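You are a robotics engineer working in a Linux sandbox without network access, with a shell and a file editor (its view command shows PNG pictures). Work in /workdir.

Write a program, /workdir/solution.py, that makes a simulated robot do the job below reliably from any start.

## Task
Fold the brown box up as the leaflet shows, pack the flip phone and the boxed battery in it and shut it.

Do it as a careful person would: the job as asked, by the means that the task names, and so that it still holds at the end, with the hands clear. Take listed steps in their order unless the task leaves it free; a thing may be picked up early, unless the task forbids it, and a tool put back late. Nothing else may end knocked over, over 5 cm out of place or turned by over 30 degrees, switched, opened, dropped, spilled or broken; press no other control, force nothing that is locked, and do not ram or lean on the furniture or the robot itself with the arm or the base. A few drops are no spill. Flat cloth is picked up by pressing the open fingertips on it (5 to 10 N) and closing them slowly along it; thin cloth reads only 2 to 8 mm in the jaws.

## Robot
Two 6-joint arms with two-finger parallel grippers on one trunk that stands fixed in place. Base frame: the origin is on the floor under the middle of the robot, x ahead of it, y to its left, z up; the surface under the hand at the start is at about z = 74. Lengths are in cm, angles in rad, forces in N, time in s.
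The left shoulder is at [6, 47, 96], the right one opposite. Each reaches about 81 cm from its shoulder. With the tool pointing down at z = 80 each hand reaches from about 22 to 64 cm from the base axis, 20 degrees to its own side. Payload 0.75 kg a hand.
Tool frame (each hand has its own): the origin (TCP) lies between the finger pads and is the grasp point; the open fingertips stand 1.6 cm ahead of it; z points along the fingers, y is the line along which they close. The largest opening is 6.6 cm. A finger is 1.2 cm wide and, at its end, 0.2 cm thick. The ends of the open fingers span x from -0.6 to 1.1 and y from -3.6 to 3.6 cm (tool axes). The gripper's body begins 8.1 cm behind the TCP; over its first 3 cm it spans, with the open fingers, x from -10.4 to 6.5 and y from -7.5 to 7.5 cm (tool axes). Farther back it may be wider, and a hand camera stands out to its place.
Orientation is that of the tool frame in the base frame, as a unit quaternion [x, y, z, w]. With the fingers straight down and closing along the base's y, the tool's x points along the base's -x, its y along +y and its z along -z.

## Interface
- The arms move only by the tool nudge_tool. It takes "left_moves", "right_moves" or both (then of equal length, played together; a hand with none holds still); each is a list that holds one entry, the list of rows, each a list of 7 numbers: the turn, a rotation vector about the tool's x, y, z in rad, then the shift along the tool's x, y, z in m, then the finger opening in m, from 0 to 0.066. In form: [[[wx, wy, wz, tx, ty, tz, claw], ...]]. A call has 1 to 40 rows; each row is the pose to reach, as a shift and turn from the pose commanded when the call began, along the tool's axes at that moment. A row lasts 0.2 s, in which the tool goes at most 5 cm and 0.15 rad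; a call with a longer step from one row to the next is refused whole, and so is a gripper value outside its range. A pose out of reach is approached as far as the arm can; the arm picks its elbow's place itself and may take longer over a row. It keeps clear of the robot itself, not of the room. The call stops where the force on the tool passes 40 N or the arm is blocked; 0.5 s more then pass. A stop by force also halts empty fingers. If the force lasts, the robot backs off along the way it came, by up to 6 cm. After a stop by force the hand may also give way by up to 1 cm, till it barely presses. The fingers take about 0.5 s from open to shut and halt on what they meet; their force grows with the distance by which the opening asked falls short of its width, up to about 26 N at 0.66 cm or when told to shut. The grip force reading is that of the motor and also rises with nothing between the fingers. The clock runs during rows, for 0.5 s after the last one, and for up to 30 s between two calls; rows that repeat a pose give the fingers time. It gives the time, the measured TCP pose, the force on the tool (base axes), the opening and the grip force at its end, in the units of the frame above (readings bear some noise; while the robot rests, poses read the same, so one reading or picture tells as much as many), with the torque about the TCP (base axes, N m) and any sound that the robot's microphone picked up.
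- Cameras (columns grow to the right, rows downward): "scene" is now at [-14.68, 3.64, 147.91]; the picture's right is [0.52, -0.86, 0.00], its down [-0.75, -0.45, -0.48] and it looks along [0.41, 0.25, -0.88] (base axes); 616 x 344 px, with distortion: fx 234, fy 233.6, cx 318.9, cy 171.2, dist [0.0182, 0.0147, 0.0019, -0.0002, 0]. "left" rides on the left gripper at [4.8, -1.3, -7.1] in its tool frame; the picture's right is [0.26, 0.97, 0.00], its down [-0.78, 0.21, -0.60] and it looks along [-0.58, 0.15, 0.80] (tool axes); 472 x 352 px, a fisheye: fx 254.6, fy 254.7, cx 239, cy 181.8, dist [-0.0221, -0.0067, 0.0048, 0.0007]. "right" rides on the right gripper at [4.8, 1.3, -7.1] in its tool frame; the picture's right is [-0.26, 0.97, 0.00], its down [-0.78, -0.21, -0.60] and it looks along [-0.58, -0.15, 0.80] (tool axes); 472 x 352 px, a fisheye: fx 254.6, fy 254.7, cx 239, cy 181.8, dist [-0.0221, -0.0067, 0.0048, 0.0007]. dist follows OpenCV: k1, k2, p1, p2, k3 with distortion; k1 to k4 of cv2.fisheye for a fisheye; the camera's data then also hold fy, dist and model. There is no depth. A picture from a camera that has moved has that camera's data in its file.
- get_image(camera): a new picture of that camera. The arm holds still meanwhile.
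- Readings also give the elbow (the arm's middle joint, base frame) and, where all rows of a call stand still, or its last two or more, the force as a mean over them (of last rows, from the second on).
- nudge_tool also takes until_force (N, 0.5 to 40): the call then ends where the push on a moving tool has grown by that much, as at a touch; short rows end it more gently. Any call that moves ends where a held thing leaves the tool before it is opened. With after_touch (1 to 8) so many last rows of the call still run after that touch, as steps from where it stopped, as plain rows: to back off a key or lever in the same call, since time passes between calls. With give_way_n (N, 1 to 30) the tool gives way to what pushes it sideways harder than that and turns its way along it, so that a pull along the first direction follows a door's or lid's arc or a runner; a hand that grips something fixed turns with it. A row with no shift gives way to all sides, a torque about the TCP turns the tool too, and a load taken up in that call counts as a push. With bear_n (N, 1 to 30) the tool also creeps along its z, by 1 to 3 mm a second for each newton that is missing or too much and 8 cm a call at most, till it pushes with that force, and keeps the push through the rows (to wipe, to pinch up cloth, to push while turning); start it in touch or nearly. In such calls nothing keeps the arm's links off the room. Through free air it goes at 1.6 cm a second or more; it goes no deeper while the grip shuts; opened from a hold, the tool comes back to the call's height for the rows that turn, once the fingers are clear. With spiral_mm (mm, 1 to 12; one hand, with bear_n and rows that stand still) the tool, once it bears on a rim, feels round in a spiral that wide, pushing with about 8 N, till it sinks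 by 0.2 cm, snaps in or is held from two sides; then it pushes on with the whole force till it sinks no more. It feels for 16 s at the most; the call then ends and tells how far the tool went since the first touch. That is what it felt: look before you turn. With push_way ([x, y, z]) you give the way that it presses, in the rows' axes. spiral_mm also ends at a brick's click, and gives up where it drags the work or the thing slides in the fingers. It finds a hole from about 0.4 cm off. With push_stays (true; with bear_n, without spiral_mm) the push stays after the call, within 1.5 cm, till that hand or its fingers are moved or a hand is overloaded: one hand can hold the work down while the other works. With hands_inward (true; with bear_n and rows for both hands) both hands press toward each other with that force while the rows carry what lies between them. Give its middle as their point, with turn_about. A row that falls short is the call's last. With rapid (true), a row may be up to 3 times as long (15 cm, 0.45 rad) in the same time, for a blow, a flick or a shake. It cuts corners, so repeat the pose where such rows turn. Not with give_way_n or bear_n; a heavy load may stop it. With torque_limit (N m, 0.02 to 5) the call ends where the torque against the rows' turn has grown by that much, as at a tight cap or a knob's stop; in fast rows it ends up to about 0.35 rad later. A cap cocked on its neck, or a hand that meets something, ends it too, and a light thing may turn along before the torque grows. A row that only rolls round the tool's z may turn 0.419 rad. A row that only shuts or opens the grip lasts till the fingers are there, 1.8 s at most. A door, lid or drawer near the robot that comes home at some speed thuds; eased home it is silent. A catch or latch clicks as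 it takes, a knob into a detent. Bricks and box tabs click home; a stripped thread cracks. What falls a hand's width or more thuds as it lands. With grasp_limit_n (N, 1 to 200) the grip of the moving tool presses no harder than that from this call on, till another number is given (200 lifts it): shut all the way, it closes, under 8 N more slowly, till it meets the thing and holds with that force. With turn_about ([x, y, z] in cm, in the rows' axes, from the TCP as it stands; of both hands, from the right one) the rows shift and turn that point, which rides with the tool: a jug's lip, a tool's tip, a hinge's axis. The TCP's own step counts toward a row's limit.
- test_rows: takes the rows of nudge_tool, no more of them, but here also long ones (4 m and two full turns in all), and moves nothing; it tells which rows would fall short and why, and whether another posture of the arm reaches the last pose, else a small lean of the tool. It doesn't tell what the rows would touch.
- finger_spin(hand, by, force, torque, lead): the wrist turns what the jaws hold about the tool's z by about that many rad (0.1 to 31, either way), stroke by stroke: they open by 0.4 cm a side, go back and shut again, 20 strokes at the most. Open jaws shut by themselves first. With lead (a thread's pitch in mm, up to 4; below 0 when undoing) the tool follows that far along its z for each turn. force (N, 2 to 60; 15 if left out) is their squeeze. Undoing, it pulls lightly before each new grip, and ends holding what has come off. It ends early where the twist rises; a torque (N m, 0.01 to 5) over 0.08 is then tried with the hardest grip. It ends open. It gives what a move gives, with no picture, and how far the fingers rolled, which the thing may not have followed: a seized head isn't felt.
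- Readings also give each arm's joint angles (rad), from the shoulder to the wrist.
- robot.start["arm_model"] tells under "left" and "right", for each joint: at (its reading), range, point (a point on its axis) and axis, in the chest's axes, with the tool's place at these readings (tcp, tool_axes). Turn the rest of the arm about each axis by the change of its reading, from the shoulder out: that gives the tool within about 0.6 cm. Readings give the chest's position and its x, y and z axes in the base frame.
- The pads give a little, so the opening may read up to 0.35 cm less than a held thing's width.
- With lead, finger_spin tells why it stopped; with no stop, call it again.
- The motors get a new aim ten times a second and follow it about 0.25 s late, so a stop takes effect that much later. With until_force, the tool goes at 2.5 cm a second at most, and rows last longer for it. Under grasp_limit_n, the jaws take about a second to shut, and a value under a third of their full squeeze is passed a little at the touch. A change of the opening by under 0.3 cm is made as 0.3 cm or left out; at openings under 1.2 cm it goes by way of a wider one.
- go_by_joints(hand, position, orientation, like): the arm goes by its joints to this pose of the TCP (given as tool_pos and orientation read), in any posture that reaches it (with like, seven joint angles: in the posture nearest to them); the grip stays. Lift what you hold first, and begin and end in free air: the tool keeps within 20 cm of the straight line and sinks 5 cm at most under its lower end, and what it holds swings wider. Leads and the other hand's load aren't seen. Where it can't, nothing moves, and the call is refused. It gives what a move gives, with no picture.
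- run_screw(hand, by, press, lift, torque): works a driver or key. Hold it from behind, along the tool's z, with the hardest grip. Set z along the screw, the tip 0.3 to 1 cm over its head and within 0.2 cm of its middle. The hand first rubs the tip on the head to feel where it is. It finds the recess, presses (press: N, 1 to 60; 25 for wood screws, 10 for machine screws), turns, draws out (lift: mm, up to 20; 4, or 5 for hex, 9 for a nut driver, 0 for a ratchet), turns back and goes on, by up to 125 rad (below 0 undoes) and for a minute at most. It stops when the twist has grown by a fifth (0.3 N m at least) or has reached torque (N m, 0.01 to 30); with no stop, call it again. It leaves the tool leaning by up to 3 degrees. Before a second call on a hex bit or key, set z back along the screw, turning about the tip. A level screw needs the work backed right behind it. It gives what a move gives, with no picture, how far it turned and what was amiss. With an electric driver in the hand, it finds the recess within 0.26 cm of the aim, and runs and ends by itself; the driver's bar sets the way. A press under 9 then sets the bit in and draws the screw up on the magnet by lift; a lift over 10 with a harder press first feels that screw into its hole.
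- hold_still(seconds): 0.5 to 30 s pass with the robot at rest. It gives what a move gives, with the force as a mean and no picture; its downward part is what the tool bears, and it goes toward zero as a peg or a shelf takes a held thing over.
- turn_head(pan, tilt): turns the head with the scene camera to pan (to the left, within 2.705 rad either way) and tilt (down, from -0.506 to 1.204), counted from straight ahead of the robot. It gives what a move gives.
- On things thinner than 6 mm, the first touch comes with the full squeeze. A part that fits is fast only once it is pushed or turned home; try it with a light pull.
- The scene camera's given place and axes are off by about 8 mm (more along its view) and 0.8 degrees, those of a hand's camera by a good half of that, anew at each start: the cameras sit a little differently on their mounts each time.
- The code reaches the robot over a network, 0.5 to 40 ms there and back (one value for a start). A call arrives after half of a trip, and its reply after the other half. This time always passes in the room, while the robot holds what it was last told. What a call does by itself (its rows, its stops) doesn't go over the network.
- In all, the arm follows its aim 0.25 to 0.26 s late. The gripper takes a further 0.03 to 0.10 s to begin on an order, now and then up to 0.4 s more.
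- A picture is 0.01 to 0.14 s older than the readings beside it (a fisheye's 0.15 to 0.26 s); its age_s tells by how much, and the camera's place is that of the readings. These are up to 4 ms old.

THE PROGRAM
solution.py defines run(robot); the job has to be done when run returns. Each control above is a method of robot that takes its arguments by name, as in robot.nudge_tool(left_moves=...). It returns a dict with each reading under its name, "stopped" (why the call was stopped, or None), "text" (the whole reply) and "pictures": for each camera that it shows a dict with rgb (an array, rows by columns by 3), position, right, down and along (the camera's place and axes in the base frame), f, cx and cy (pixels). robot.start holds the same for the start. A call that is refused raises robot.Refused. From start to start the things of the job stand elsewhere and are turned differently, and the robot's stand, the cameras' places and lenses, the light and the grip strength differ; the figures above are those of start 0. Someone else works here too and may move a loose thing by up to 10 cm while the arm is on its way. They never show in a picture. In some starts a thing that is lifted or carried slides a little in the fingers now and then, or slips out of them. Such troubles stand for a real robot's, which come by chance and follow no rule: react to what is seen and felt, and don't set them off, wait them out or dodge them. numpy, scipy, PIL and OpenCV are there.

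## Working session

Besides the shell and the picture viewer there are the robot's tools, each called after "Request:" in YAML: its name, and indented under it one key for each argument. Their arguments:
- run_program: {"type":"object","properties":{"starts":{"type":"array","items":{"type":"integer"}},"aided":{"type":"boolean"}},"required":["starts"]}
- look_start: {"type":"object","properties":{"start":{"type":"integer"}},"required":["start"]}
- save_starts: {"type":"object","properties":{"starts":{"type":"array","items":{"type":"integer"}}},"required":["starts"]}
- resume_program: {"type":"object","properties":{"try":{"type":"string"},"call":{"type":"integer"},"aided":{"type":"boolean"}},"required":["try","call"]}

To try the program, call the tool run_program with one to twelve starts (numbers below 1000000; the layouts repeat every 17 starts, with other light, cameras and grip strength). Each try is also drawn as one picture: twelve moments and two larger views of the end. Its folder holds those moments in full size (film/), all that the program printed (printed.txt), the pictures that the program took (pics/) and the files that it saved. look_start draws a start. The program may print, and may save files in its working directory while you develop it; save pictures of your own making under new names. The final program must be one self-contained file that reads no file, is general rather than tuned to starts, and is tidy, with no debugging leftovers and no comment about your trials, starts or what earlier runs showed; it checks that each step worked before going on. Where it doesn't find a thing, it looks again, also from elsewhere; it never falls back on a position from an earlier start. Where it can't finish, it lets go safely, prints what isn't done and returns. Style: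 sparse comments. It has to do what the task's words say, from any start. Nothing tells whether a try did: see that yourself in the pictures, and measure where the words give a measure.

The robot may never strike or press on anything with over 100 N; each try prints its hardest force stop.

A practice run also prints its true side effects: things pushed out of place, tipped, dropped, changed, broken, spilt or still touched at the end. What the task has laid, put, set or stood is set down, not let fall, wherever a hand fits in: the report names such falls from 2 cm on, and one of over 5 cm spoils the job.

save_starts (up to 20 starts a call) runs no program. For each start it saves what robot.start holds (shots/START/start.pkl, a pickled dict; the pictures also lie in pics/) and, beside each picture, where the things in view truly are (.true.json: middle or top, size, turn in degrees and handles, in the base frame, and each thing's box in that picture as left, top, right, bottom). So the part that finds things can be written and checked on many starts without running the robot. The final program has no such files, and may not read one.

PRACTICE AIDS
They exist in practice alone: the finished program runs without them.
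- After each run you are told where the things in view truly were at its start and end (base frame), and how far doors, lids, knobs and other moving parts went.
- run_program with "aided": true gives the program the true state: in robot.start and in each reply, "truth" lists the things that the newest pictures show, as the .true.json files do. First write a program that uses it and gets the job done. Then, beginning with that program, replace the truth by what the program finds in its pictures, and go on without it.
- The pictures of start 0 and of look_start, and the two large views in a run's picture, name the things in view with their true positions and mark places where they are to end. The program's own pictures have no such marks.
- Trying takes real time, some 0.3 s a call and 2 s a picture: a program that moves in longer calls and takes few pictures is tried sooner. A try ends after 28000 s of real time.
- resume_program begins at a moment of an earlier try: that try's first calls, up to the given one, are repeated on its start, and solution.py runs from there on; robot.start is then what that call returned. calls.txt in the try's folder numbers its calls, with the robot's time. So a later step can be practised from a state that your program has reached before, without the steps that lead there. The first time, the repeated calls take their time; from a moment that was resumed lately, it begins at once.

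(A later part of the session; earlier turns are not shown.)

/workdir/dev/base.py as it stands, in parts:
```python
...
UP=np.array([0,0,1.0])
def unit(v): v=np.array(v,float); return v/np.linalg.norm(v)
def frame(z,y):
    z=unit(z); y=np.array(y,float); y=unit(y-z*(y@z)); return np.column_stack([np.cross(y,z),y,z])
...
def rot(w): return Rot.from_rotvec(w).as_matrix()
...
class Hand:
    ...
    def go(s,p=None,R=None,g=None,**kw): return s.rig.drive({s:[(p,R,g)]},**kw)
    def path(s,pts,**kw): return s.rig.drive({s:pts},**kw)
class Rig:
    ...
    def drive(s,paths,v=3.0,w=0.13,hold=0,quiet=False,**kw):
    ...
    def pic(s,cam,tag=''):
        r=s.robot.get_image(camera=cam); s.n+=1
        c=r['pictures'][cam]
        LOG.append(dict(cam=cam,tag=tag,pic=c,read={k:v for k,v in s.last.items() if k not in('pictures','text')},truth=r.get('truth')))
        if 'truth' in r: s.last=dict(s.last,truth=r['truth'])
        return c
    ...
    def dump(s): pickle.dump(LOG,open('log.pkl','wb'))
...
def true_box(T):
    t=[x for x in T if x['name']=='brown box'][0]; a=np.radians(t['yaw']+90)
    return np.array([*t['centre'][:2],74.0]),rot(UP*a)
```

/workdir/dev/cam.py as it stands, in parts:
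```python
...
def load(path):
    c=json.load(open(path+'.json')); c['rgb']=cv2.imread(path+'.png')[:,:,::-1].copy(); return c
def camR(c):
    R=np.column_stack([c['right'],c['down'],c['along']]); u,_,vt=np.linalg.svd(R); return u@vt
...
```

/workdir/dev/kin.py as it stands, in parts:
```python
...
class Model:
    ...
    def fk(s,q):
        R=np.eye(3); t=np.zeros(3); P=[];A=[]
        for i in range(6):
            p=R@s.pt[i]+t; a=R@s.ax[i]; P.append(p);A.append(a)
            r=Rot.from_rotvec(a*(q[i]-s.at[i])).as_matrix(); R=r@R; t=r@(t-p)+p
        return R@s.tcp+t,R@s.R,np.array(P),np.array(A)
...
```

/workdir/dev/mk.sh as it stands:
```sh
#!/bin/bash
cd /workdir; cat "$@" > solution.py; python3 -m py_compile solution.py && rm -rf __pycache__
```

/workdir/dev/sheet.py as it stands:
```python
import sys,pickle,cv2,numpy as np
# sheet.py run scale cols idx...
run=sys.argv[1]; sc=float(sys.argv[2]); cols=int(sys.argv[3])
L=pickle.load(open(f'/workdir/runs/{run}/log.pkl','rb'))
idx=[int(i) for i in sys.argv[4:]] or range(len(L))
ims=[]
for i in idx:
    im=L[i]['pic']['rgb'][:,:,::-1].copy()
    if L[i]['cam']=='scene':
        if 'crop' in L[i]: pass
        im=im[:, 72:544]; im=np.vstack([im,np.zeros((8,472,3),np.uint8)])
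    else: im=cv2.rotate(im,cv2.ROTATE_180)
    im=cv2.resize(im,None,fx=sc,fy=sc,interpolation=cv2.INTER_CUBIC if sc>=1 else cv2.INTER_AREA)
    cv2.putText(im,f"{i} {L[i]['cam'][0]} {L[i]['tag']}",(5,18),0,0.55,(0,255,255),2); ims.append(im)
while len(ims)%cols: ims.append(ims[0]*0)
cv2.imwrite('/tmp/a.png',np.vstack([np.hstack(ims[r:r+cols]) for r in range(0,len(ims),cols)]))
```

Request:
run_program:
  starts: [0]
  aided: true

```text
start 0: the program ran to its end; ended at 72 s after 41 calls; force stops 0; side effects: return box is still touched; picture: runs/004_start0/film.png
truly, at the start (base frame, cm): brown box middle [35.6, 15.4, 74.1], turned -108.0 degrees; flip phone middle [43.4, 42.3, 74.9], turned -143.0 degrees; brown box inside top [35.8, 15.4, 74.3], turned -108.0 degrees; boxed battery middle [43.8, -9.8, 74.8], turned 30.0 degrees; brown box right side middle [32.1, 4.6, 74.1], turned to 0.0 degrees (shut 90.0, open 0.0); brown box right front ear middle [24.5, 7.1, 74.1], turned to -0.0 degrees (shut 90.0, open 0.0); brown box right back ear middle [39.5, 2.3, 74.1], turned to 0.0 degrees (shut 90.0, open 0.0); brown box front wall middle [28.2, 17.8, 74.1], turned to -0.0 degrees (shut 90.0, open 0.0); brown box wall top middle [25.8, 18.6, 74.1], turned to -0.0 degrees (shut 90.0, open 0.0); brown box inner wall middle [23.5, 19.3, 74.1], turned to -0.0 degrees (shut 90.0, open 0.0); brown box back wall middle [43.1, 13.0, 74.1], turned to -0.0 degrees (shut 90.0, open 0.0); brown box right lid wing middle [47.1, 0.9, 74.1], turned to 0.0 degrees (shut 90.0, open 0.0); brown box left front ear middle [31.5, 28.6, 74.1], turned to -0.0 degrees (shut 90.0, open 0.0); brown box lid middle [50.0, 10.7, 74.1], turned to -0.0 degrees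 (shut 90.0, open 0.0); brown box left side middle [39.1, 26.2, 74.1], turned to 0.0 degrees (shut 90.0, open 0.0); brown box left back ear middle [46.5, 23.8, 74.1], turned to 0.0 degrees (shut 90.0, open 0.0)
truly, at the end (base frame, cm): brown box middle [36.1, 16.4, 74.1], turned -109.0 degrees; flip phone middle [43.4, 42.3, 74.9], turned -143.0 degrees; brown box inside top [36.3, 16.3, 74.3], turned -109.0 degrees; boxed battery middle [43.8, -9.8, 74.8], turned 30.0 degrees; brown box left side middle [39.8, 27.1, 74.2], turned to 0.3 degrees (shut 90.0, open 0.0); brown box back wall middle [43.5, 13.8, 74.1], turned to 0.1 degrees (shut 90.0, open 0.0); brown box right side middle [32.5, 5.7, 74.2], turned to 0.1 degrees (shut 90.0, open 0.0); brown box front wall middle [28.7, 18.9, 74.1], turned to -0.0 degrees (shut 90.0, open 0.0); brown box left front ear middle [32.2, 29.7, 74.2], turned to -0.0 degrees (shut 90.0, open 0.0); brown box left back ear middle [47.1, 24.5, 74.2], turned to 0.1 degrees (shut 90.0, open 0.0); brown box right back ear middle [39.8, 3.2, 74.2], turned to 0.1 degrees (shut 90.0, open 0.0); brown box wall top middle [26.4, 19.7, 74.2], turned to -0.0 degrees (shut 90.0, open 0.0); brown box right front ear middle [24.9, 8.3, 74.2], turned to -0.0 degrees (shut 90.0, open 0.0); brown box inner wall middle [24.1, 20.5, 74.2], turned to -0.0 degrees (shut 90.0, open 0.0); brown box lid middle [50.4, 11.5, 74.2], turned to -0.0 degrees (shut 90.0, open 0.0); brown box right lid wing middle [47.3, 1.7, 74.2], turned to 0.0 degrees (shut 90.0, open 0.0)
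truly, parts that move: brown box right side turns from 90 (shut) to 0 (open) degrees: 0 at the start, 0 to 0.1 on the way, 0.1 at the end; brown box right front ear turns from 90 (shut) to 0 (open) degrees: -0 at the start, -0 to -0 on the way, -0 at the end; brown box right back ear turns from 90 (shut) to 0 (open) degrees: 0 at the start, 0 to 0.1 on the way, 0.1 at the end; brown box front wall turns from 90 (shut) to 0 (open) degrees: -0 at the start, -0 to -0 on the way, -0 at the end; brown box wall top turns from 90 (shut) to 0 (open) degrees: -0 at the start, -0 to -0 on the way, -0 at the end; brown box inner wall turns from 90 (shut) to 0 (open) degrees: -0 at the start, -0 to -0 on the way, -0 at the end; brown box back wall turns from 90 (shut) to 0 (open) degrees: -0 at the start, -0 to 0.1 on the way, 0.1 at the end; brown box right lid wing turns from 90 (shut) to 0 (open) degrees: 0 at the start, 0 to 0 on the way, 0 at the end
rr [0.11 0.79 2.12] [ 1.6 -0.5 -0. ] F [ -7.8 -11.4  13.3] g 0.0  
#9 l [39.89 29.42 79.61] err [ 0.24 -0.21  0.4 ] [-0.2 -0.6  0.1] F [1.9 0.2 3.4] g 6.6  
#12 l [39.89 29.42 78.61] err [ 0.14 -0.21  0.27] [-0.2 -0.2  0.1] F [-1.6  0.5  2.2] g 6.6  
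#13 l [39.89 29.42 78.11] err [-0.02 -0.18  0.23] [-0.2  0.1  0.1] F [-4.8  0.6  2.5] g 6.6  
#14 l [39.89 29.42 77.61] err [-0.03 -0.18  0.29] [-0.2  0.1  0.1] F [-4.   0.6  3.2] g 6.6  
#15 l [39.89 29.42 77.11] err [-0.02 -0.16  0.58] [-0.4 -0.1 -0. ] F [-6.6  2.   8.8] g 6.53  
#17 l [39.43 27.99 77.31] err [0.49 1.23 0.37] [-0.2  0.2  0.7] F [-2.4 11.8 12. ] g 6.51  
   T  BOX [36.1, 16.2, 74.1] -109.0 t0
#18 l [39.12 27.04 77.31] err [0.97 0.99 0.39] [-0.1 -0.6  1.5] F [ 0.3 12.  15.5] g 6.6  
   T  BOX [36.1, 16.3, 74.1] -109.0 t0
#19 l [38.81 26.09 77.31] err [1.48 1.7  0.37] [-0.1 -1.   2.4] F [ 2.5 11.2  9.2] g 6.58  
   T  BOX [36.1, 16.3, 74.1] -109.0 t0
#21 l [38.78 25.99 78.18] err [ 1.47  1.77 -0.46] [ 0.4 -1.   2.6] F [ 9.2  9.  -5.2] g 6.6  
   T  BOX [36.1, 16.3, 74.1] -109.0 t0
#22 l [38.73 25.85 78.73] err [ 1.48  1.9  -0.6 ] [ 0.8 -0.9  2.6] F [ 7.8  9.  -6. ] g 6.6  
   T  BOX [36.1, 16.3, 74.1] -109.0 t0; left side=6
#24 l [38.61 25.47 79.5 ] err [ 0.08 -0.16 -0.5 ] [-0.  -0.  -0.4] F [ 5.6  0.1 -5.2] g 6.6  
   T  BOX [36.1, 16.3, 74.1] -109.0 t0
#25 l [38.43 24.92 80.13] err [ 0.18  0.01 -0.43] [-0.   0.1 -0.2] F [ 5.5 -1.8 -5.3] g 6.6  
   T  BOX [36.1, 16.3, 74.1] -109.0 t0
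#27 l [38.12 23.98 80.71] err [ 0.17  0.1  -0.45] [ 0.   0.2 -0.3] F [ 6.2 -0.1 -4.8] g 6.6  
   T  BOX [36.1, 16.3, 74.1] -109.0 t0
#28 l [37.77 22.9  80.91] err [ 0.11  0.1  -0.39] [-0.   0.1 -0.2] F [ 5.5 -2.1 -4.8] g 6.6  
   T  BOX [36.1, 16.3, 74.1] -109.0 t0
#30 l [39.58 28.47 81.61] err [-0.32 -0.17 -0.47] [0.  1.1 0.2] F [ 0.1  0.  -4.3] g 6.6  
   T  BOX [36.1, 16.3, 74.1] -109.0 t0
   T  BOX [36.1, 16.3, 74.1] -109.0 t0
#32 l [37.48 22.   80.91] err [ 0.15  0.04 -0.12] [-0.1 -0.2 -0.3] F [ 3.9 -1.4 -2.6] g 6.6  
   T  BOX [36.1, 16.3, 74.1] -109.0 t0
   T  BOX [36.1, 16.3, 74.1] -109.0 t0
#34 l [37.17 21.05 80.91] err [ 0.27  0.08 -0.06] [-0.2 -0.3 -0.3] F [ 4.1 -0.8 -1.9] g 6.6  
   T  BOX [36.1, 16.3, 74.1] -109.0 t0
   T  BOX [36.1, 16.3, 74.1] -109.0 t0
#36 l [36.86 20.1  80.91] err [ 0.27  0.15 -0.05] [ 0.  -0.4 -0.3] F [ 4.1 -1.5 -1.7] g 6.6  
   T  BOX [36.1, 16.3, 74.1] -109.0 t0
   T  BOX [36.1, 16.3, 74.1] -109.0 t0
   T  BOX [36.1, 16.4, 74.1] -109.0 t0
   T  BOX [36.1, 16.4, 74.1] -109.0 t0
```

```bash
cd /workdir; head -9 runs/004_start0/printed.txt; python3 dev/sheet.py 004_start0 1 4
```

```text
#1 r [34.74 12.74 83.42] err [-0.31 -0.04  0.18] [-0.5  0.3  0.2] F [ -6.  -10.4   1.6] g 0.0  
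#1 l [39.89 29.42 87.61] err [ 0.17 -0.18  0.34] [-0.2 -1.  -0.8] F [ 0.8 -0.3  1.8] g 6.6  
#2 r [34.74 12.74 77.42] err [-0.35  0.06  0.39] [-0.5  0.3  0.3] F [-5.8 -6.9  4.3] g 0.0  
#3 r [34.74 12.74 76.42] err [-0.3   0.05  0.49] [-0.1  0.3  0.3] F [-3.9 -5.9  3.2] g 0.0  
#4 r [34.74 12.74 75.92] err [-0.36 -0.03  0.33] [-0.3  0.3  0.2] F [-5.3 -7.8  4.6] g 0.0  
#5 r [34.74 12.74 75.42] err [-0.23  0.13  0.67] [0.1 0.  0.1] F [-5.4 -8.7  5.9] g 0.0  
#6 r [34.74 12.74 74.92] err [-0.11  0.34  1.17] [ 0.7 -0.  -0.1] F [ -7.6 -10.8  10.2] g 0.0  
#7 r [34.74 12.74 74.42] err [0.   0.58 1.67] [ 1.1 -0.3 -0. ] F [ -6.8 -10.3  10.9] g 0.0  
#8 r [34.74 12.74 73.92] err [0.11 0.79 2.12] [ 1.6 -0.5 -0. ] F [ -7.8 -11.4  13.3] g 0.0  
```

View /tmp/a.png

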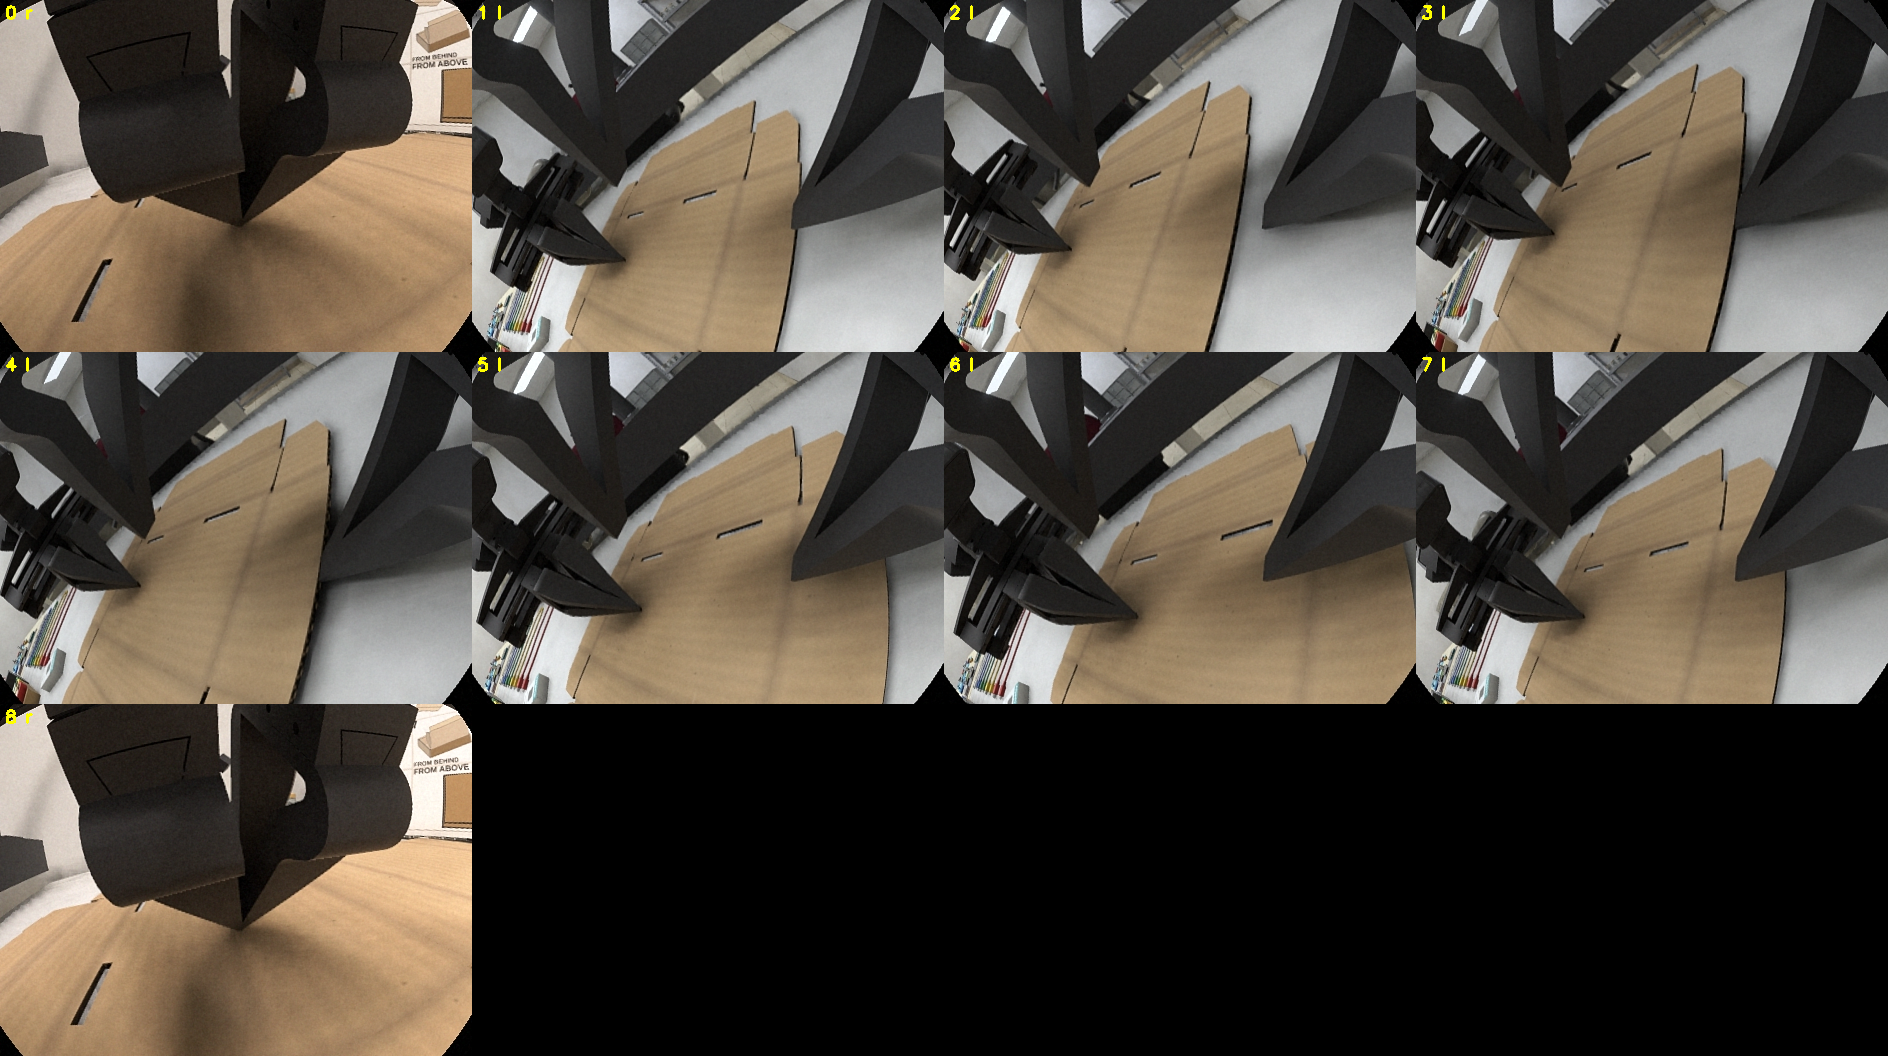

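```bash
cd /workdir; python3 - <<'E'
import pickle,cv2,numpy as np
L=pickle.load(open('runs/004_start0/log.pkl','rb'))
ims=[]
for i in [2,3,4]:
    im=cv2.rotate(L[i]['pic']['rgb'][:,:,::-1],cv2.ROTATE_180)[180:270,285:360]
    im=(255*(im/255.)**0.6).astype(np.uint8)
    ims.append(cv2.resize(im,None,fx=7,fy=7,interpolation=cv2.INTER_CUBIC))
cv2.imwrite('/tmp/a.png',np.hstack(ims))
E
```

```text
(no output)
```

View /tmp/a.png

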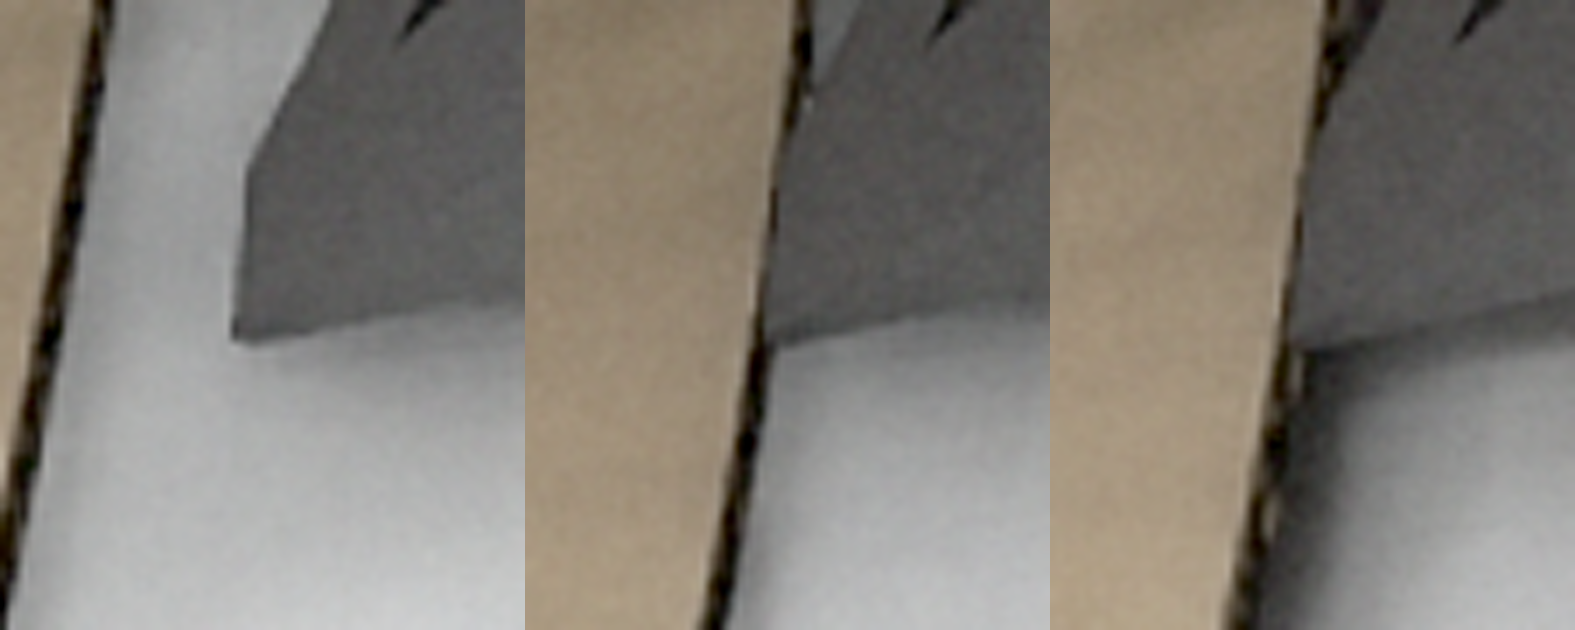

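```bash
cd /workdir; cat >> dev/base.py <<'E'
d=np.radians
def hd(az): return np.array([np.cos(az),np.sin(az),0])
def tilt(h,el,roll=0):
    h=unit(h); return frame(h*np.cos(d(el))-UP*np.sin(d(el)),np.cross(UP,h))@rot(UP*d(roll))
def ang(rig,name):
    for t in rig.last['truth']:
        if t['name']=='brown box '+name: return t['now']
E
cat > dev/e4.py <<'E'
def run(robot):
    rig=Rig(robot); L,Rr=rig.L,rig.Rt
    o,B=true_box(robot.start['truth']); U,V=B[:,0],B[:,1]
    W=lambda u,v,z:o+B@[u,v,z]
    Rh=tilt(V,50); tipc=np.array([0.3,0,1.6])
    Rl=tilt(-V,70,90)
    s=-1 if Rl[2,1]>0 else 1
    tipl=np.array([0.25,s*3.4,1.6])
    q=dict(quiet=True)
    rig.drive({Rr:[(W(0,-5,8)-Rh@tipc,Rh,0)],L:[(W(0,16,10)-Rl@tipl,Rl,6.6)]},**q)
    Rr.go(W(0,-5,2)-Rh@tipc,**q); Rr.go(W(0,-5.5,-1.2)-Rh@tipc,v=.5)
    rig.pic('left')
    for el,push in [(70,1.0),(80,1.0),(60,1.0),(70,2.0),(45,1.0)]:
        o,B=true_box(rig.last['truth']); Rl=tilt(-V,el,90)
        L.path([(W(0,15,5)-Rl@tipl,Rl,6.6),(W(0,15,1.5)-Rl@tipl,Rl,6.6)],**q)
        L.go(W(0,15,-0.4)-Rl@tipl,v=.5,**q)
        L.go(W(0,13.45-1-push,-0.3)-Rl@tipl,v=.5); rig.pic('left',f'{el} {push}')
        out=[]
        for z,v in [(1.3,0),(2,-.3),(2.5,-1),(2.5,-2)]:
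            L.go(W(0,13.45-1-push+v,z)-Rl@tipl,v=.6,**q); out.append(ang(rig,'left side'))
        rig.pic('left'); L.go(W(0,16,3)-Rl@tipl,**q)
        print(el,push,out,'rest',ang(rig,'left side'))
        if ang(rig,'left side')>2: break
    rig.dump()
E
dev/mk.sh dev/base.py dev/e4.py
```

```text
(no output)
```

Request:
run_program:
  starts: [0]
  aided: true

```text
start 0: the program ran to its end; ended at 57 s after 54 calls; force stops 0; side effects: return box is still touched; picture: runs/005_start0/film.png
truly, at the start (base frame, cm): brown box middle [35.6, 15.4, 74.1], turned -108.0 degrees; flip phone middle [43.4, 42.3, 74.9], turned -143.0 degrees; brown box inside top [35.8, 15.4, 74.3], turned -108.0 degrees; boxed battery middle [43.8, -9.8, 74.8], turned 30.0 degrees; brown box right side middle [32.1, 4.6, 74.1], turned to 0.0 degrees (shut 90.0, open 0.0); brown box right front ear middle [24.5, 7.1, 74.1], turned to -0.0 degrees (shut 90.0, open 0.0); brown box right back ear middle [39.5, 2.3, 74.1], turned to 0.0 degrees (shut 90.0, open 0.0); brown box front wall middle [28.2, 17.8, 74.1], turned to -0.0 degrees (shut 90.0, open 0.0); brown box wall top middle [25.8, 18.6, 74.1], turned to -0.0 degrees (shut 90.0, open 0.0); brown box inner wall middle [23.5, 19.3, 74.1], turned to -0.0 degrees (shut 90.0, open 0.0); brown box back wall middle [43.1, 13.0, 74.1], turned to -0.0 degrees (shut 90.0, open 0.0); brown box right lid wing middle [47.1, 0.9, 74.1], turned to 0.0 degrees (shut 90.0, open 0.0); brown box left front ear middle [31.5, 28.6, 74.1], turned to -0.0 degrees (shut 90.0, open 0.0); brown box lid middle [50.0, 10.7, 74.1], turned to -0.0 degrees (shut 90.0, open 0.0); brown box left side middle [39.1, 26.2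, 74.1], turned to 0.0 degrees (shut 90.0, open 0.0); brown box left back ear middle [46.5, 23.8, 74.1], turned to 0.0 degrees (shut 90.0, open 0.0)
truly, at the end (base frame, cm): brown box middle [35.7, 15.6, 74.1], turned -107.0 degrees; flip phone middle [43.4, 42.3, 74.9], turned -143.0 degrees; brown box inside top [35.9, 15.6, 74.3], turned -107.0 degrees; boxed battery middle [43.8, -9.8, 74.8], turned 30.0 degrees; brown box right side middle [32.3, 4.8, 74.2], turned to 0.1 degrees (shut 90.0, open 0.0); brown box right back ear middle [39.8, 2.6, 74.2], turned to 0.1 degrees (shut 90.0, open 0.0); brown box back wall middle [43.2, 13.3, 74.2], turned to 0.1 degrees (shut 90.0, open 0.0); brown box right front ear middle [24.7, 7.2, 74.2], turned to 0.0 degrees (shut 90.0, open 0.0); brown box front wall middle [28.2, 18.0, 74.2], turned to 0.0 degrees (shut 90.0, open 0.0); brown box left side middle [39.1, 26.4, 74.2], turned to 0.0 degrees (shut 90.0, open 0.0); brown box wall top middle [25.9, 18.7, 74.2], turned to -0.0 degrees (shut 90.0, open 0.0); brown box left front ear middle [31.4, 28.8, 74.2], turned to 0.0 degrees (shut 90.0, open 0.0); brown box left back ear middle [46.5, 24.1, 74.2], turned to 0.1 degrees (shut 90.0, open 0.0); brown box inner wall middle [23.5, 19.4, 74.2], turned to -0.0 degrees (shut 90.0, open 0.0); brown box right lid wing middle [47.3, 1.3, 74.2], turned to 0.0 degrees (shut 90.0, open 0.0); brown box lid middle [50.1, 11.1, 74.2], turned to -0.1 degrees (shut 90.0, open 0.0)
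truly, parts that move: brown box right side turns from 90 (shut) to 0 (open) degrees: 0 at the start, 0 to 0.1 on the way, 0.1 at the end; brown box right front ear turns from 90 (shut) to 0 (open) degrees: -0 at the start, -0 to -0 on the way, 0 at the end; brown box right back ear turns from 90 (shut) to 0 (open) degrees: 0 at the start, 0 to 0.1 on the way, 0.1 at the end; brown box front wall turns from 90 (shut) to 0 (open) degrees: -0 at the start, -0 to -0 on the way, 0 at the end; brown box wall top turns from 90 (shut) to 0 (open) degrees: -0 at the start, -0 to -0 on the way, -0 at the end; brown box inner wall turns from 90 (shut) to 0 (open) degrees: -0 at the start, -0 to -0 on the way, -0 at the end; brown box back wall turns from 90 (shut) to 0 (open) degrees: -0 at the start, -0 to 0.1 on the way, 0.1 at the end; brown box right lid wing turns from 90 (shut) to 0 (open) degrees: 0 at the start, 0 to 0 on the way, 0 at the end
#3 r [33.65  9.41 74.22] err [0.05 0.87 1.85] [ 1.7 -0.5  0.2] F [-2.7 -3.5 10.2] g 0.0  
#7 l [38.28 24.05 76.37] err [1.62 2.69 0.34] [ 0.7 -0.3  3.5] F [-6.1 18.4 15.9] g 6.6  
70 1.0 [7.4, 0.0, 0.0, 0.0] rest 0.0
   ! left hand out of reach, approached as far as the arm can: row 2 (row 2: joint 6 at its end (1 is at the shoulder); short by 0.3 cm and 0.017 rad)
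   ! left hand out of reach, approached as far as the arm can: row 6 (row 6: joint 6 at its end (1 is at the shoulder); short by 0.6 cm and 0.017 rad)
#17 l [37.86 23.71 75.87] err [0.56 1.86 3.31] [-1.9  0.4 -0.8] F [-3.7  2.6  2.5] g 6.6  
   ! left hand out of reach, approached as far as the arm can: row 1 (row 1: joint 6 at its end (1 is at the shoulder); short by 0.6 cm and 0.017 rad)
80 1.0 [0.0, 0.0, 0.0, 0.0] rest 0.0
#27 l [38.15 24.59 76.79] err [1.03 2.45 2.39] [-2.9  0.5 -1.4] F [ 5.  -0.6 -3.3] g 6.6  
60 1.0 [0.0, 0.0, 0.0, 0.0] rest 0.0
#37 l [37.7  23.15 76.37] err [0.92 2.6  2.54] [-2.8  0.8 -1.5] F [ 2.2 -0.6 -1.9] g 6.6  
70 2.0 [0.0, 0.0, 0.0, 0.0] rest 0.0
#47 l [38.42 25.42 77.24] err [0.9  2.52 2.07] [-2.9  0.8 -1.5] F [ 4.5  0.8 -4.7] g 6.6  
45 1.0 [0.0, 0.0, 0.0, 0.0] rest 0.0
```

```bash
cd /workdir; cat > dev/fit1.py <<'E'
import sys; sys.path.insert(0,'/workdir/dev')
from cam import *
from kin import Model,J
import pickle
from scipy.optimize import least_squares
np.set_printoptions(precision=2,suppress=True,linewidth=200)
p,V=pickle.load(open('dev/geo0.pkl','rb'))
for run,st in [('003_start0',0),('003_start6',6)]:
  L=pickle.load(open(f'runs/{run}/log.pkl','rb')); S=pickle.load(open(f'shots/{st}/start.pkl','rb'))
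  for side in ['left','right']:
    m=Model(side,S); D=[]
    for v in V:
        l=L[v['k']]
        if v['run']!=run or l['cam']!=side: continue
        Rt=v['B']@Rot.from_rotvec(v['x'][3:]).as_matrix()@v['R']; pt=v['o']+v['B']@(v['p']+v['x'][:3])
        q=np.array(l['read'][side+'_joint angles'])[J]; tp=np.array(l['read'][side+'_tool_pos']); tR=Rot.from_quat(l['read'][side+'_orientation']).as_matrix()
        pf,Rf,P,A=m.fk(q); c=l['pic']
        D.append(dict(q=q,Rt=Rt,pt=pt,cp=tR.T@(c['position']-tp),cR=tR.T@camR(c),tp=tp,tR=tR,P=P,A=A,F=l['read'][side+'_contact_force']))
    print(run,side,'mount',np.mean([d['cp'] for d in D],0),np.std([d['cp'] for d in D],0),'fk err',np.abs([m.fk(d['q'])[0]-d['tp'] for d in D]).max())
    cp=np.mean([d['cp'] for d in D],0); cR=Rot.from_matrix([d['cR'] for d in D]).mean().as_matrix()
    def res(x,d):
        pf,Rf,P,A=m.fk(d['q']+x[:6]); pc=pf+Rf@(cp+x[6:9]); Rc=Rf@Rot.from_rotvec(x[9:12]).as_matrix()@cR
        return np.r_[d['pt']-pc,np.degrees(Rot.from_matrix(d['Rt']@Rc.T).as_rotvec())*.35]
    x=least_squares(lambda x:np.concatenate([res(x,d) for d in D]+[x[:6]*1,x[6:9]*.1,x[9:]*10]),np.zeros(12),loss='soft_l1',f_scale=.2).x
    print(' offs',np.degrees(x[:6]),'mount',x[6:9],np.degrees(x[9:]))
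    for d in D:
        r=res(x,d); pf,Rf,P,A=m.fk(d['q']+x[:6]); Jm=np.vstack([np.cross(A,d['pt']-P).T,A.T*20]); dq=np.linalg.solve(Jm,r)
        print('   ',d['q'],r[:3],r[3:]/.35,'dq',np.degrees(dq))
E
python3 dev/fit1.py
```

```text
003_start0 left mount [ 4.8  -1.3  -7.08] [0.03 0.03 0.02] fk err 0.08434348771512035
 offs [ 0.26 -0.3   0.21 -0.77  0.1   0.99] mount [-0.05  0.07  0.94] [-0.07 -0.16 -0.01]
    [0.81 0.64 0.94 0.04 1.91 0.13] [-0.    0.43  0.05] [-0.3  -0.47  0.66] dq [-0.41 -1.21  1.86 -0.05 -1.19  0.25]
    [0.75 0.51 1.72 0.01 1.27 0.05] [ 0.08 -0.16  0.33] [ 0.09  0.26 -0.18] dq [ 0.09  0.01 -0.7   0.08  0.95 -0.15]
    [0.97 0.66 1.42 0.08 1.41 0.24] [0.31 0.54 0.02] [-0.06  0.03 -0.01] dq [-0.67 -0.51  0.91 -0.17 -0.38 -0.66]
    [ 0.61  1.12  0.52 -0.02  1.78 -0.09] [-0.7  -0.3  -0.05] [ 0.01 -0.13 -0.57] dq [ 0.73 -2.37  4.77 -0.02 -2.49  0.27]
    [ 0.72  1.23  0.31 -0.    1.83  0.02] [-0.07  0.14 -0.3 ] [-0.16 -0.02 -0.23] dq [-0.05 -2.93  6.44  0.06 -3.64 -0.22]
    [ 0.62 -0.    2.29  0.14  0.56 -0.36] [ 0.39 -0.43  0.1 ] [ 0.63  0.32 -0.1 ] dq [ 0.4   1.04 -1.57 -0.98  1.09  1.09]
    [ 0.02  0.4   2.07  0.83  1.   -2.29] [-0.34 -0.11  0.16] [ 0.42 -0.23  1.07] dq [ 0.26 -0.9   1.1   0.47 -1.13  0.58]
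    [ 0.06  0.43  1.95  0.8   1.04 -3.06] [ 0.07  0.13 -0.05] [-0.03  0.37  0.31] dq [-0.21  0.23 -0.28 -0.07  0.28  0.37]
    [0.2  0.22 2.13 0.84 1.   0.19] [-0.08  0.19 -0.06] [-0.17 -0.7  -0.9 ] dq [-0.21 -0.01  0.1  -0.04  0.05 -1.35]
    [ 0.43  0.69  1.2   0.21  1.68 -1.29] [-0.16  0.15 -0.03] [-0.13  0.34  1.42] dq [-0.37 -0.2   0.49  0.68 -0.22  0.9 ]
    [0.58 0.95 0.72 0.28 1.86 2.03] [-0.1  -0.21  0.07] [-0.13 -0.23 -1.14] dq [ 0.27  0.43 -0.99 -0.33  0.51 -0.79]
    [0.57 0.65 1.22 0.26 1.68 0.41] [ 0.08 -0.11 -0.05] [0.51 0.19 0.69] dq [ 0.    0.32 -0.4  -0.01  0.32  0.88]
003_start0 right mount [ 4.81  1.26 -7.14] [0.02 0.02 0.01] fk err 0.08908229943478085
 offs [-0.61 -1.12  1.18  2.09 -0.11 -2.13] mount [-0.19 -0.02  0.05] [-0.07 -0.07 -0.02]
    [1.14 1.   0.32 0.   1.82 0.05] [-0.19 -0.06  0.12] [ 0.72 -0.15 -0.01] dq [ 0.11 -3.17  5.91  0.15 -3.46  0.04]
    [ 1.13  0.63  1.46 -0.01  0.72  0.04] [-0.1   0.49  0.74] [-0.74  0.41  0.5 ] dq [ 0.34  0.3  -2.19  0.06  2.74 -0.13]
    [ 1.14  0.55  1.86 -0.58  0.06  0.62] [ 0.1   0.1  -0.05] [-0.25  0.42 -0.69] dq [-0.07  0.3  -0.53  3.25  0.67 -2.61]
    [1.09 0.55 1.71 0.69 0.27 0.69] [-0.02 -0.05 -0.13] [-0.07 -1.22  0.85] dq [ 0.09  0.02  0.1  -0.15 -0.55 -1.24]
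    [ 0.91  0.6   1.64  0.86  0.38 -2.75] [-0.04 -0.04 -0.04] [-0.18  0.4  -1.08] dq [ 0.16  0.02 -0.09 -1.29 -0.39  2.39]
    [ 0.98  0.54  1.71 -0.07  0.39  0.11] [-0.02  0.05 -0.1 ] [ 0.14 -0.34  0.41] dq [ 0.1   0.07  0.13 -0.12 -0.51 -0.25]
    [ 1.17  0.61  1.58  0.08  0.52 -0.16] [ 0.6  -0.39 -0.05] [ 0.14 -0.33 -1.03] dq [-0.78 -0.24  0.57 -0.54 -0.63  0.56]
003_start6 left mount [ 4.82 -1.24 -7.1 ] [0.02 0.03 0.02] fk err 0.07681183800295344
 offs [-0.44  0.16 -0.44  0.43  1.52 -2.72] mount [-0.86  0.06  0.17] [-0.43  0.2   0.03]
    [0.77 0.67 0.91 0.01 1.92 0.08] [0.01 0.58 0.09] [-0.3  -0.51  0.67] dq [-0.54 -1.49  2.29 -0.1  -1.38  0.1 ]
    [0.79 0.53 1.7  0.02 1.28 0.08] [ 0.35 -0.07  0.6 ] [-0.21  0.06 -0.22] dq [-0.26 -0.27 -0.97 -0.    1.15 -0.49]
    [0.94 0.79 1.18 0.07 1.51 0.23] [0.09 0.31 0.01] [-0.22  0.02 -0.01] dq [-0.3  -0.49  0.89  0.02 -0.54 -0.39]
    [ 0.53  0.93  0.89 -0.05  1.59 -0.16] [-0.46 -0.63  0.11] [-0.11 -0.17 -0.38] dq [ 0.83 -0.44  0.58  0.15 -0.33  0.45]
    [ 0.65  1.18  0.29 -0.02  1.83 -0.06] [-0.34  0.26 -1.5 ] [ 1.69  2.11 -0.24] dq [ 0.04  0.15  3.2  -0.14 -0.64 -0.21]
    [ 0.63 -0.    2.3   0.14  0.54 -0.35] [ 0.63 -0.21 -0.09] [ 0.22  0.54 -0.16] dq [-0.47  1.38 -1.54  0.4   0.79 -0.84]
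    [ 0.05  0.39  2.12  0.87  0.96 -2.32] [-0.35 -0.26  0.15] [0.84 0.   1.52] dq [ 0.65 -0.93  1.07  0.47 -1.58  1.41]
    [ 0.09  0.41  2.01  0.85  0.99 -3.06] [-0.03  0.04 -0.15] [-0.06  0.39  0.35] dq [-0.08  0.23 -0.    0.15  0.02  0.22]
    [0.24 0.21 2.16 0.87 0.96 0.2 ] [-0.1   0.06 -0.15] [ 0.16 -0.51 -0.67] dq [ 0.04  0.06  0.13 -0.22 -0.22 -0.78]
    [ 0.44  0.71  1.2   0.23  1.66 -1.27] [ 0.07  0.   -0.01] [-0.34  0.19  0.28] dq [-0.16  0.16 -0.28  0.41  0.14  0.02]
    [0.59 0.99 0.67 0.29 1.86 2.06] [ 0.12 -0.22  0.11] [-0.29 -0.05 -1.34] dq [ 0.12  1.4  -2.9  -0.15  1.61 -0.84]
    [0.58 0.68 1.2  0.28 1.67 0.42] [ 0.13 -0.12 -0.01] [ 0.58 -0.06  1.29] dq [-0.07  0.17 -0.33  0.04  0.04  1.39]
003_start6 right mount [ 4.78  1.3  -7.11] [0.02 0.02 0.01] fk err 0.07600478433175084
 offs [ 2.59  0.38 -0.13 -4.68 -1.17 -1.18] mount [ 0.73 -0.4  -0.04] [ 0.7  -0.11  0.  ]
    [ 1.09  1.01  0.3  -0.01  1.84  0.04] [-0.14 -0.13 -0.02] [0.74 0.17 0.07] dq [-0.03 -5.61 11.09  0.62 -6.05  0.56]
    [1.05 0.64 1.44 0.   0.73 0.  ] [-0.06  0.52  1.24] [-1.38  0.55 -0.12] dq [ 0.37  0.11 -2.9  -0.05  4.3   0.23]
    [ 1.08  0.54  1.85 -0.4   0.07  0.43] [-0.01  0.23  0.01] [-0.24  0.28 -0.77] dq [ 0.18  0.31 -0.71 -2.07  0.9   2.88]
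    [1.04 0.54 1.71 0.65 0.29 0.72] [-0.25  0.04 -0.25] [ 0.06 -3.26  2.09] dq [ 0.66 -0.06  0.24 -1.77 -1.85 -1.42]
    [ 0.85  0.59  1.63  0.83  0.4  -2.72] [-0.1  -0.37 -0.03] [-0.03  0.58 -2.24] dq [ 0.16 -0.35  0.56 -1.49 -1.    3.55]
    [ 0.94  0.61  1.52 -0.06  0.49  0.1 ] [ 0.08 -0.23 -0.12] [-0.38 -2.04  2.89] dq [ 0.23 -0.43  1.16 -1.08 -1.72 -2.2 ]
    [ 1.09  0.59  1.62  0.11  0.5  -0.22] [0.77 0.   0.08] [ 0.87 -0.71 -1.44] dq [-0.77  0.06 -0.26 -1.1  -0.91  1.46]
```

```bash
cd /workdir; cat > dev/base.py <<'E'
import numpy as np, cv2, json, pickle
from scipy.spatial.transform import Rotation as Rot
np.set_printoptions(precision=2,suppress=True,linewidth=200)
UP=np.array([0,0,1.0]); d=np.radians; JN=[0,1,3,4,5,6]
def unit(v): v=np.array(v,float); return v/np.linalg.norm(v)
def frame(z,y):
    z=unit(z); y=np.array(y,float); y=unit(y-z*(y@z)); return np.column_stack([np.cross(y,z),y,z])
def rot(w):
    a=np.sqrt(w[0]*w[0]+w[1]*w[1]+w[2]*w[2])
    if a<1e-12: return np.eye(3)
    K=np.array([[0,-w[2],w[1]],[w[2],0,-w[0]],[-w[1],w[0],0]])/a
    return np.eye(3)+np.sin(a)*K+(1-np.cos(a))*K@K
def logr(R): return cv2.Rodrigues(R)[0].ravel() if np.trace(R)<2.9 else np.array([R[2,1]-R[1,2],R[0,2]-R[2,0],R[1,0]-R[0,1]])/2*(1+(3-np.trace(R))/6)
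def ortho(R): u,_,vt=np.linalg.svd(R); return u@vt
def hd(az): return np.array([np.cos(d(az)),np.sin(d(az)),0])
def tilt(h,el,roll=0):
    h=unit(h); return frame(h*np.cos(d(el))-UP*np.sin(d(el)),np.cross(UP,h))@rot(UP*d(roll))
class Chain:
    def __init__(s,start,side):
        m=start['arm_model'][side]; c=np.array(start['chest position'])
        s.at=np.array(m['at'])[JN]; s.rng=np.array(m['range'])[JN]; s.pt=np.array(m['point'])[JN]+c
        s.ax=np.array([unit(m['axis'][j]) for j in JN]); s.tcp=np.array(m['tcp'])+c; s.R=ortho(np.array(m['tool_axes']).T)
    def fk(s,q):
        R=np.eye(3); t=np.zeros(3); P=np.empty((6,3)); A=np.empty((6,3))
        for i in range(6):
            P[i]=R@s.pt[i]+t; A[i]=R@s.ax[i]; r=rot(A[i]*(q[i]-s.at[i])); R=r@R; t=r@(t-P[i])+P[i]
        return R@s.tcp+t,R@s.R,P,A
    def jac(s,q,at=None):
        p,R,P,A=s.fk(q); return np.vstack([np.cross(A,(p if at is None else at)-P).T,A.T])
    def ik(s,p,R,q,n=60):
        for it in range(n):
            pp,RR,P,A=s.fk(q); e=np.r_[p-pp,20*logr(R@RR.T)]
            if np.linalg.norm(e)<2e-3: break
            J=np.vstack([np.cross(A,pp-P).T,20*A.T]); dq=np.linalg.solve(J.T@J+np.eye(6)*.3,J.T@e)
            q=np.clip(q+dq*min(1,0.3/np.abs(dq).max()),s.rng[:,0]+.03,s.rng[:,1]-.03)
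        return q,np.linalg.norm(e)
    def solve(s,p,R,near):
        best=None
        for q4,q5,q6 in [near[3:],(0,1,0),(0,1,2),(0,1,-2),(1,.7,-2),(-1,.7,2)]:
            q,e=s.ik(p,R,np.r_[near[:3],q4,q5,q6])
            if e<.02:
                c=np.abs(q-near).sum()+3*(abs(q[3])>1.9)
                if best is None or c<best[0]: best=(c,q)
        return None if best is None else best[1]
LOG=[]; TRACE=[]; OUT=open('out.txt','w') if __name__!='offline' else None
def log(*a):
    if OUT: print(*a,file=OUT,flush=True)
class Unreachable(Exception): pass
class Hand:
    def __init__(s,rig,side):
        s.rig=rig; s.side=side; s.chain=Chain(rig.model,side); s.sync(); s.g=min(6.6,max(0,rig.last[side+'_gripper_width']))
    def meas(s):
        r=s.rig.last; return np.array(r[s.side+'_tool_pos']),Rot.from_quat(r[s.side+'_orientation']).as_matrix()
    def joints(s): return np.array(s.rig.last[s.side+'_joint angles'])[JN]
    def sync(s): s.p,s.R=s.meas(); s.q=s.joints()
    def force(s): return np.array(s.rig.last[s.side+'_contact_force'])
    def go(s,p=None,R=None,g=None,**kw): return s.rig.drive({s:[(p,R,g)]},**kw)
    def path(s,pts,**kw): return s.rig.drive({s:pts},**kw)
    def swing(s,q,g=None,**kw):
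        n=int(np.abs(q-s.q).max()/.1)+1
        return s.path([(*s.chain.fk(s.q+(q-s.q)*i/n)[:2],g) for i in range(1,n+1)],v=4.5,w=.14,**kw)
class Rig:
    def __init__(s,robot):
        s.robot=robot; s.model=s.last=robot.start; s.L=Hand(s,'left'); s.Rt=Hand(s,'right'); s.n=0
    def drive(s,paths,v=3.0,w=0.13,hold=0,**kw):
        seq={h:[] for h in paths}; cur={h:(h.p,h.R,h.g) for h in paths}
        for k in range(max(len(x) for x in paths.values())):
            n=1; tgt={}
            for h,pts in paths.items():
                t=pts[min(k,len(pts)-1)]; t=tuple(c if x is None else x for x,c in zip(t,cur[h])); t=(np.array(t[0],float),t[1],t[2]); tgt[h]=t
                n=max(n,int(np.ceil(np.linalg.norm(t[0]-cur[h][0])/v-1e-6)),int(np.ceil(np.linalg.norm(logr(cur[h][1].T@t[1]))/w-1e-6)))
            for h in paths:
                (p0,R0,g0),(p1,R1,g1)=cur[h],tgt[h]; dw=logr(R0.T@R1)
                seq[h]+=[(p0+(p1-p0)*i/n,R0@rot(dw*i/n),g1) for i in range(1,n+1)]; cur[h]=tgt[h]
        Q={}
        for h in seq:
            seq[h]+=[seq[h][-1]]*hold; q=h.q; Q[h]=[]
            for p,R,g in seq[h]:
                q,e=h.chain.ik(p,R,q); Q[h].append(q)
                if e>.1: raise Unreachable(f'{h.side} {p} {q} {e}')
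        N=len(next(iter(seq.values())))
        for a in range(0,N,40):
            args={h.side+'_moves':[[[*map(float,logr(h.R.T@R)),*map(float,h.R.T@(p-h.p)/100),float(g)/100] for p,R,g in seq[h][a:a+40]]] for h in seq}
            s.last=s.robot.nudge_tool(**args,**kw); s.n+=1
            for h in seq: h.p,h.R,h.g=seq[h][a:a+40][-1]; h.q=Q[h][a:a+40][-1]
            extra=[l for l in s.last['text'].split('\n') if not l.startswith(('t:','left_','right_','chest','head pan','left joints','right joints'))]
            if extra: log('   !',' | '.join(extra)[:250])
            if s.last['stopped'] or 'out of reach' in s.last['text']:
                for h in seq: h.sync()
                break
        for h in seq:
            m,Rm=h.meas(); t=cur[h]
            TRACE.append(dict(side=h.side,p=h.p,R=h.R,q=h.q,read={k:v for k,v in s.last.items() if k not in('pictures','text','truth')}))
            log(f'#{s.n}',h.side[0],t[0],'err',m-t[0],np.degrees(logr(Rm@t[1].T)).round(1),'F',h.force(),'g',s.last[h.side+'_gripper_width'],s.last['stopped'] or '')
        return s.last
    def pic(s,cam,tag=''):
        r=s.robot.get_image(camera=cam); s.n+=1
        c=r['pictures'][cam]
        LOG.append(dict(cam=cam,tag=tag,pic=c,read={k:v for k,v in s.last.items() if k not in('pictures','text')},truth=r.get('truth')))
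        if 'truth' in r: s.last=dict(s.last,truth=r['truth'])
        return c
    def head(s,pan,tilt): s.last=s.robot.turn_head(pan=pan,tilt=tilt); s.n+=1
    def wait(s,t): s.last=s.robot.hold_still(seconds=t); s.n+=1
    def dump(s): pickle.dump(LOG,open('log.pkl','wb')); pickle.dump(TRACE,open('trace.pkl','wb'))
    def truth(s,tag=''):
        T=s.last.get('truth') or []
        o=[]
        for t in T:
            if t['name']=='brown box': o.insert(0,f"BOX {t['centre']} {t['yaw']} t{t['tilt']}")
            elif 'now' in t and abs(t['now'])>0.5: o.append(f"{t['name'][10:]}={t['now']:.0f}")
        log('   T',tag,'; '.join(o))
def true_box(T):
    t=[x for x in T if x['name']=='brown box'][0]; a=np.radians(t['yaw']+90)
    return np.array([*t['centre'][:2],74.0]),rot(UP*a)
def ang(rig,name):
    for t in rig.last['truth']:
        if t['name']=='brown box '+name: return t['now']
E
cat > dev/e5.py <<'E'
def run(robot):
    rig=Rig(robot); L,Rr=rig.L,rig.Rt
    o,B=true_box(robot.start['truth']); rng=np.random.default_rng(int(o[0]*10))
    Rr.go([30,-25,100])
    try:
      for H,s in [(L,1),(Rr,-1)]:
        n=0
        while n<36:
            az=-s*rng.uniform(10,110); el=rng.uniform(40,115); R=tilt(hd(az),el,rng.choice([0,0,90,-90,45,-45,140,-140]))
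            p=o+B@[rng.uniform(-8,10),rng.uniform(-16,16),rng.uniform(7,18)]
            c=p+R@[4.8,-1.3*s,-7.1]; a=R@unit([-0.45,0.12*s,0.88])
            if a[2]>-.45: continue
            hit=B.T@(c+a*(74-c[2])/a[2]-o)
            if not(-8<hit[0]<14 and abs(hit[1])<8): continue
            body=p+np.array([[x,y,z] for x in(-10.4,6.5) for y in(-7.5,7.5) for z in(-8,-14)])@R.T
            if body[:,0].max()>56 or ((body[:,0]<21)&(body[:,2]<88)).any() or body[:,2].min()<78: continue
            q=H.chain.solve(p,R,np.array([*H.chain.at[:3],0,1,0]))
            if q is None or q[4]<.25 or abs(q[3])>1.9 or q[2]<.35 or abs(q[5])>2.9: continue
            if min(H.chain.fk(H.q+(q-H.q)*t)[0][2] for t in np.linspace(0,1,10))<80: continue
            H.swing(q,6.6); rig.pic(H.side); n+=1
            if n%3==0:
                H.go(H.p+unit(rng.normal(size=3))*2,H.R@rot(unit(rng.normal(size=3))*.05),hold=1); rig.pic(H.side); n+=1
        H.swing(H.chain.solve(np.array([30,38*s,100.]),tilt(hd(-40*s),90),np.array([*H.chain.at[:3],0,1,0])))
    finally: rig.dump()
E
dev/mk.sh dev/base.py dev/e5.py
```

```text
(no output)
```

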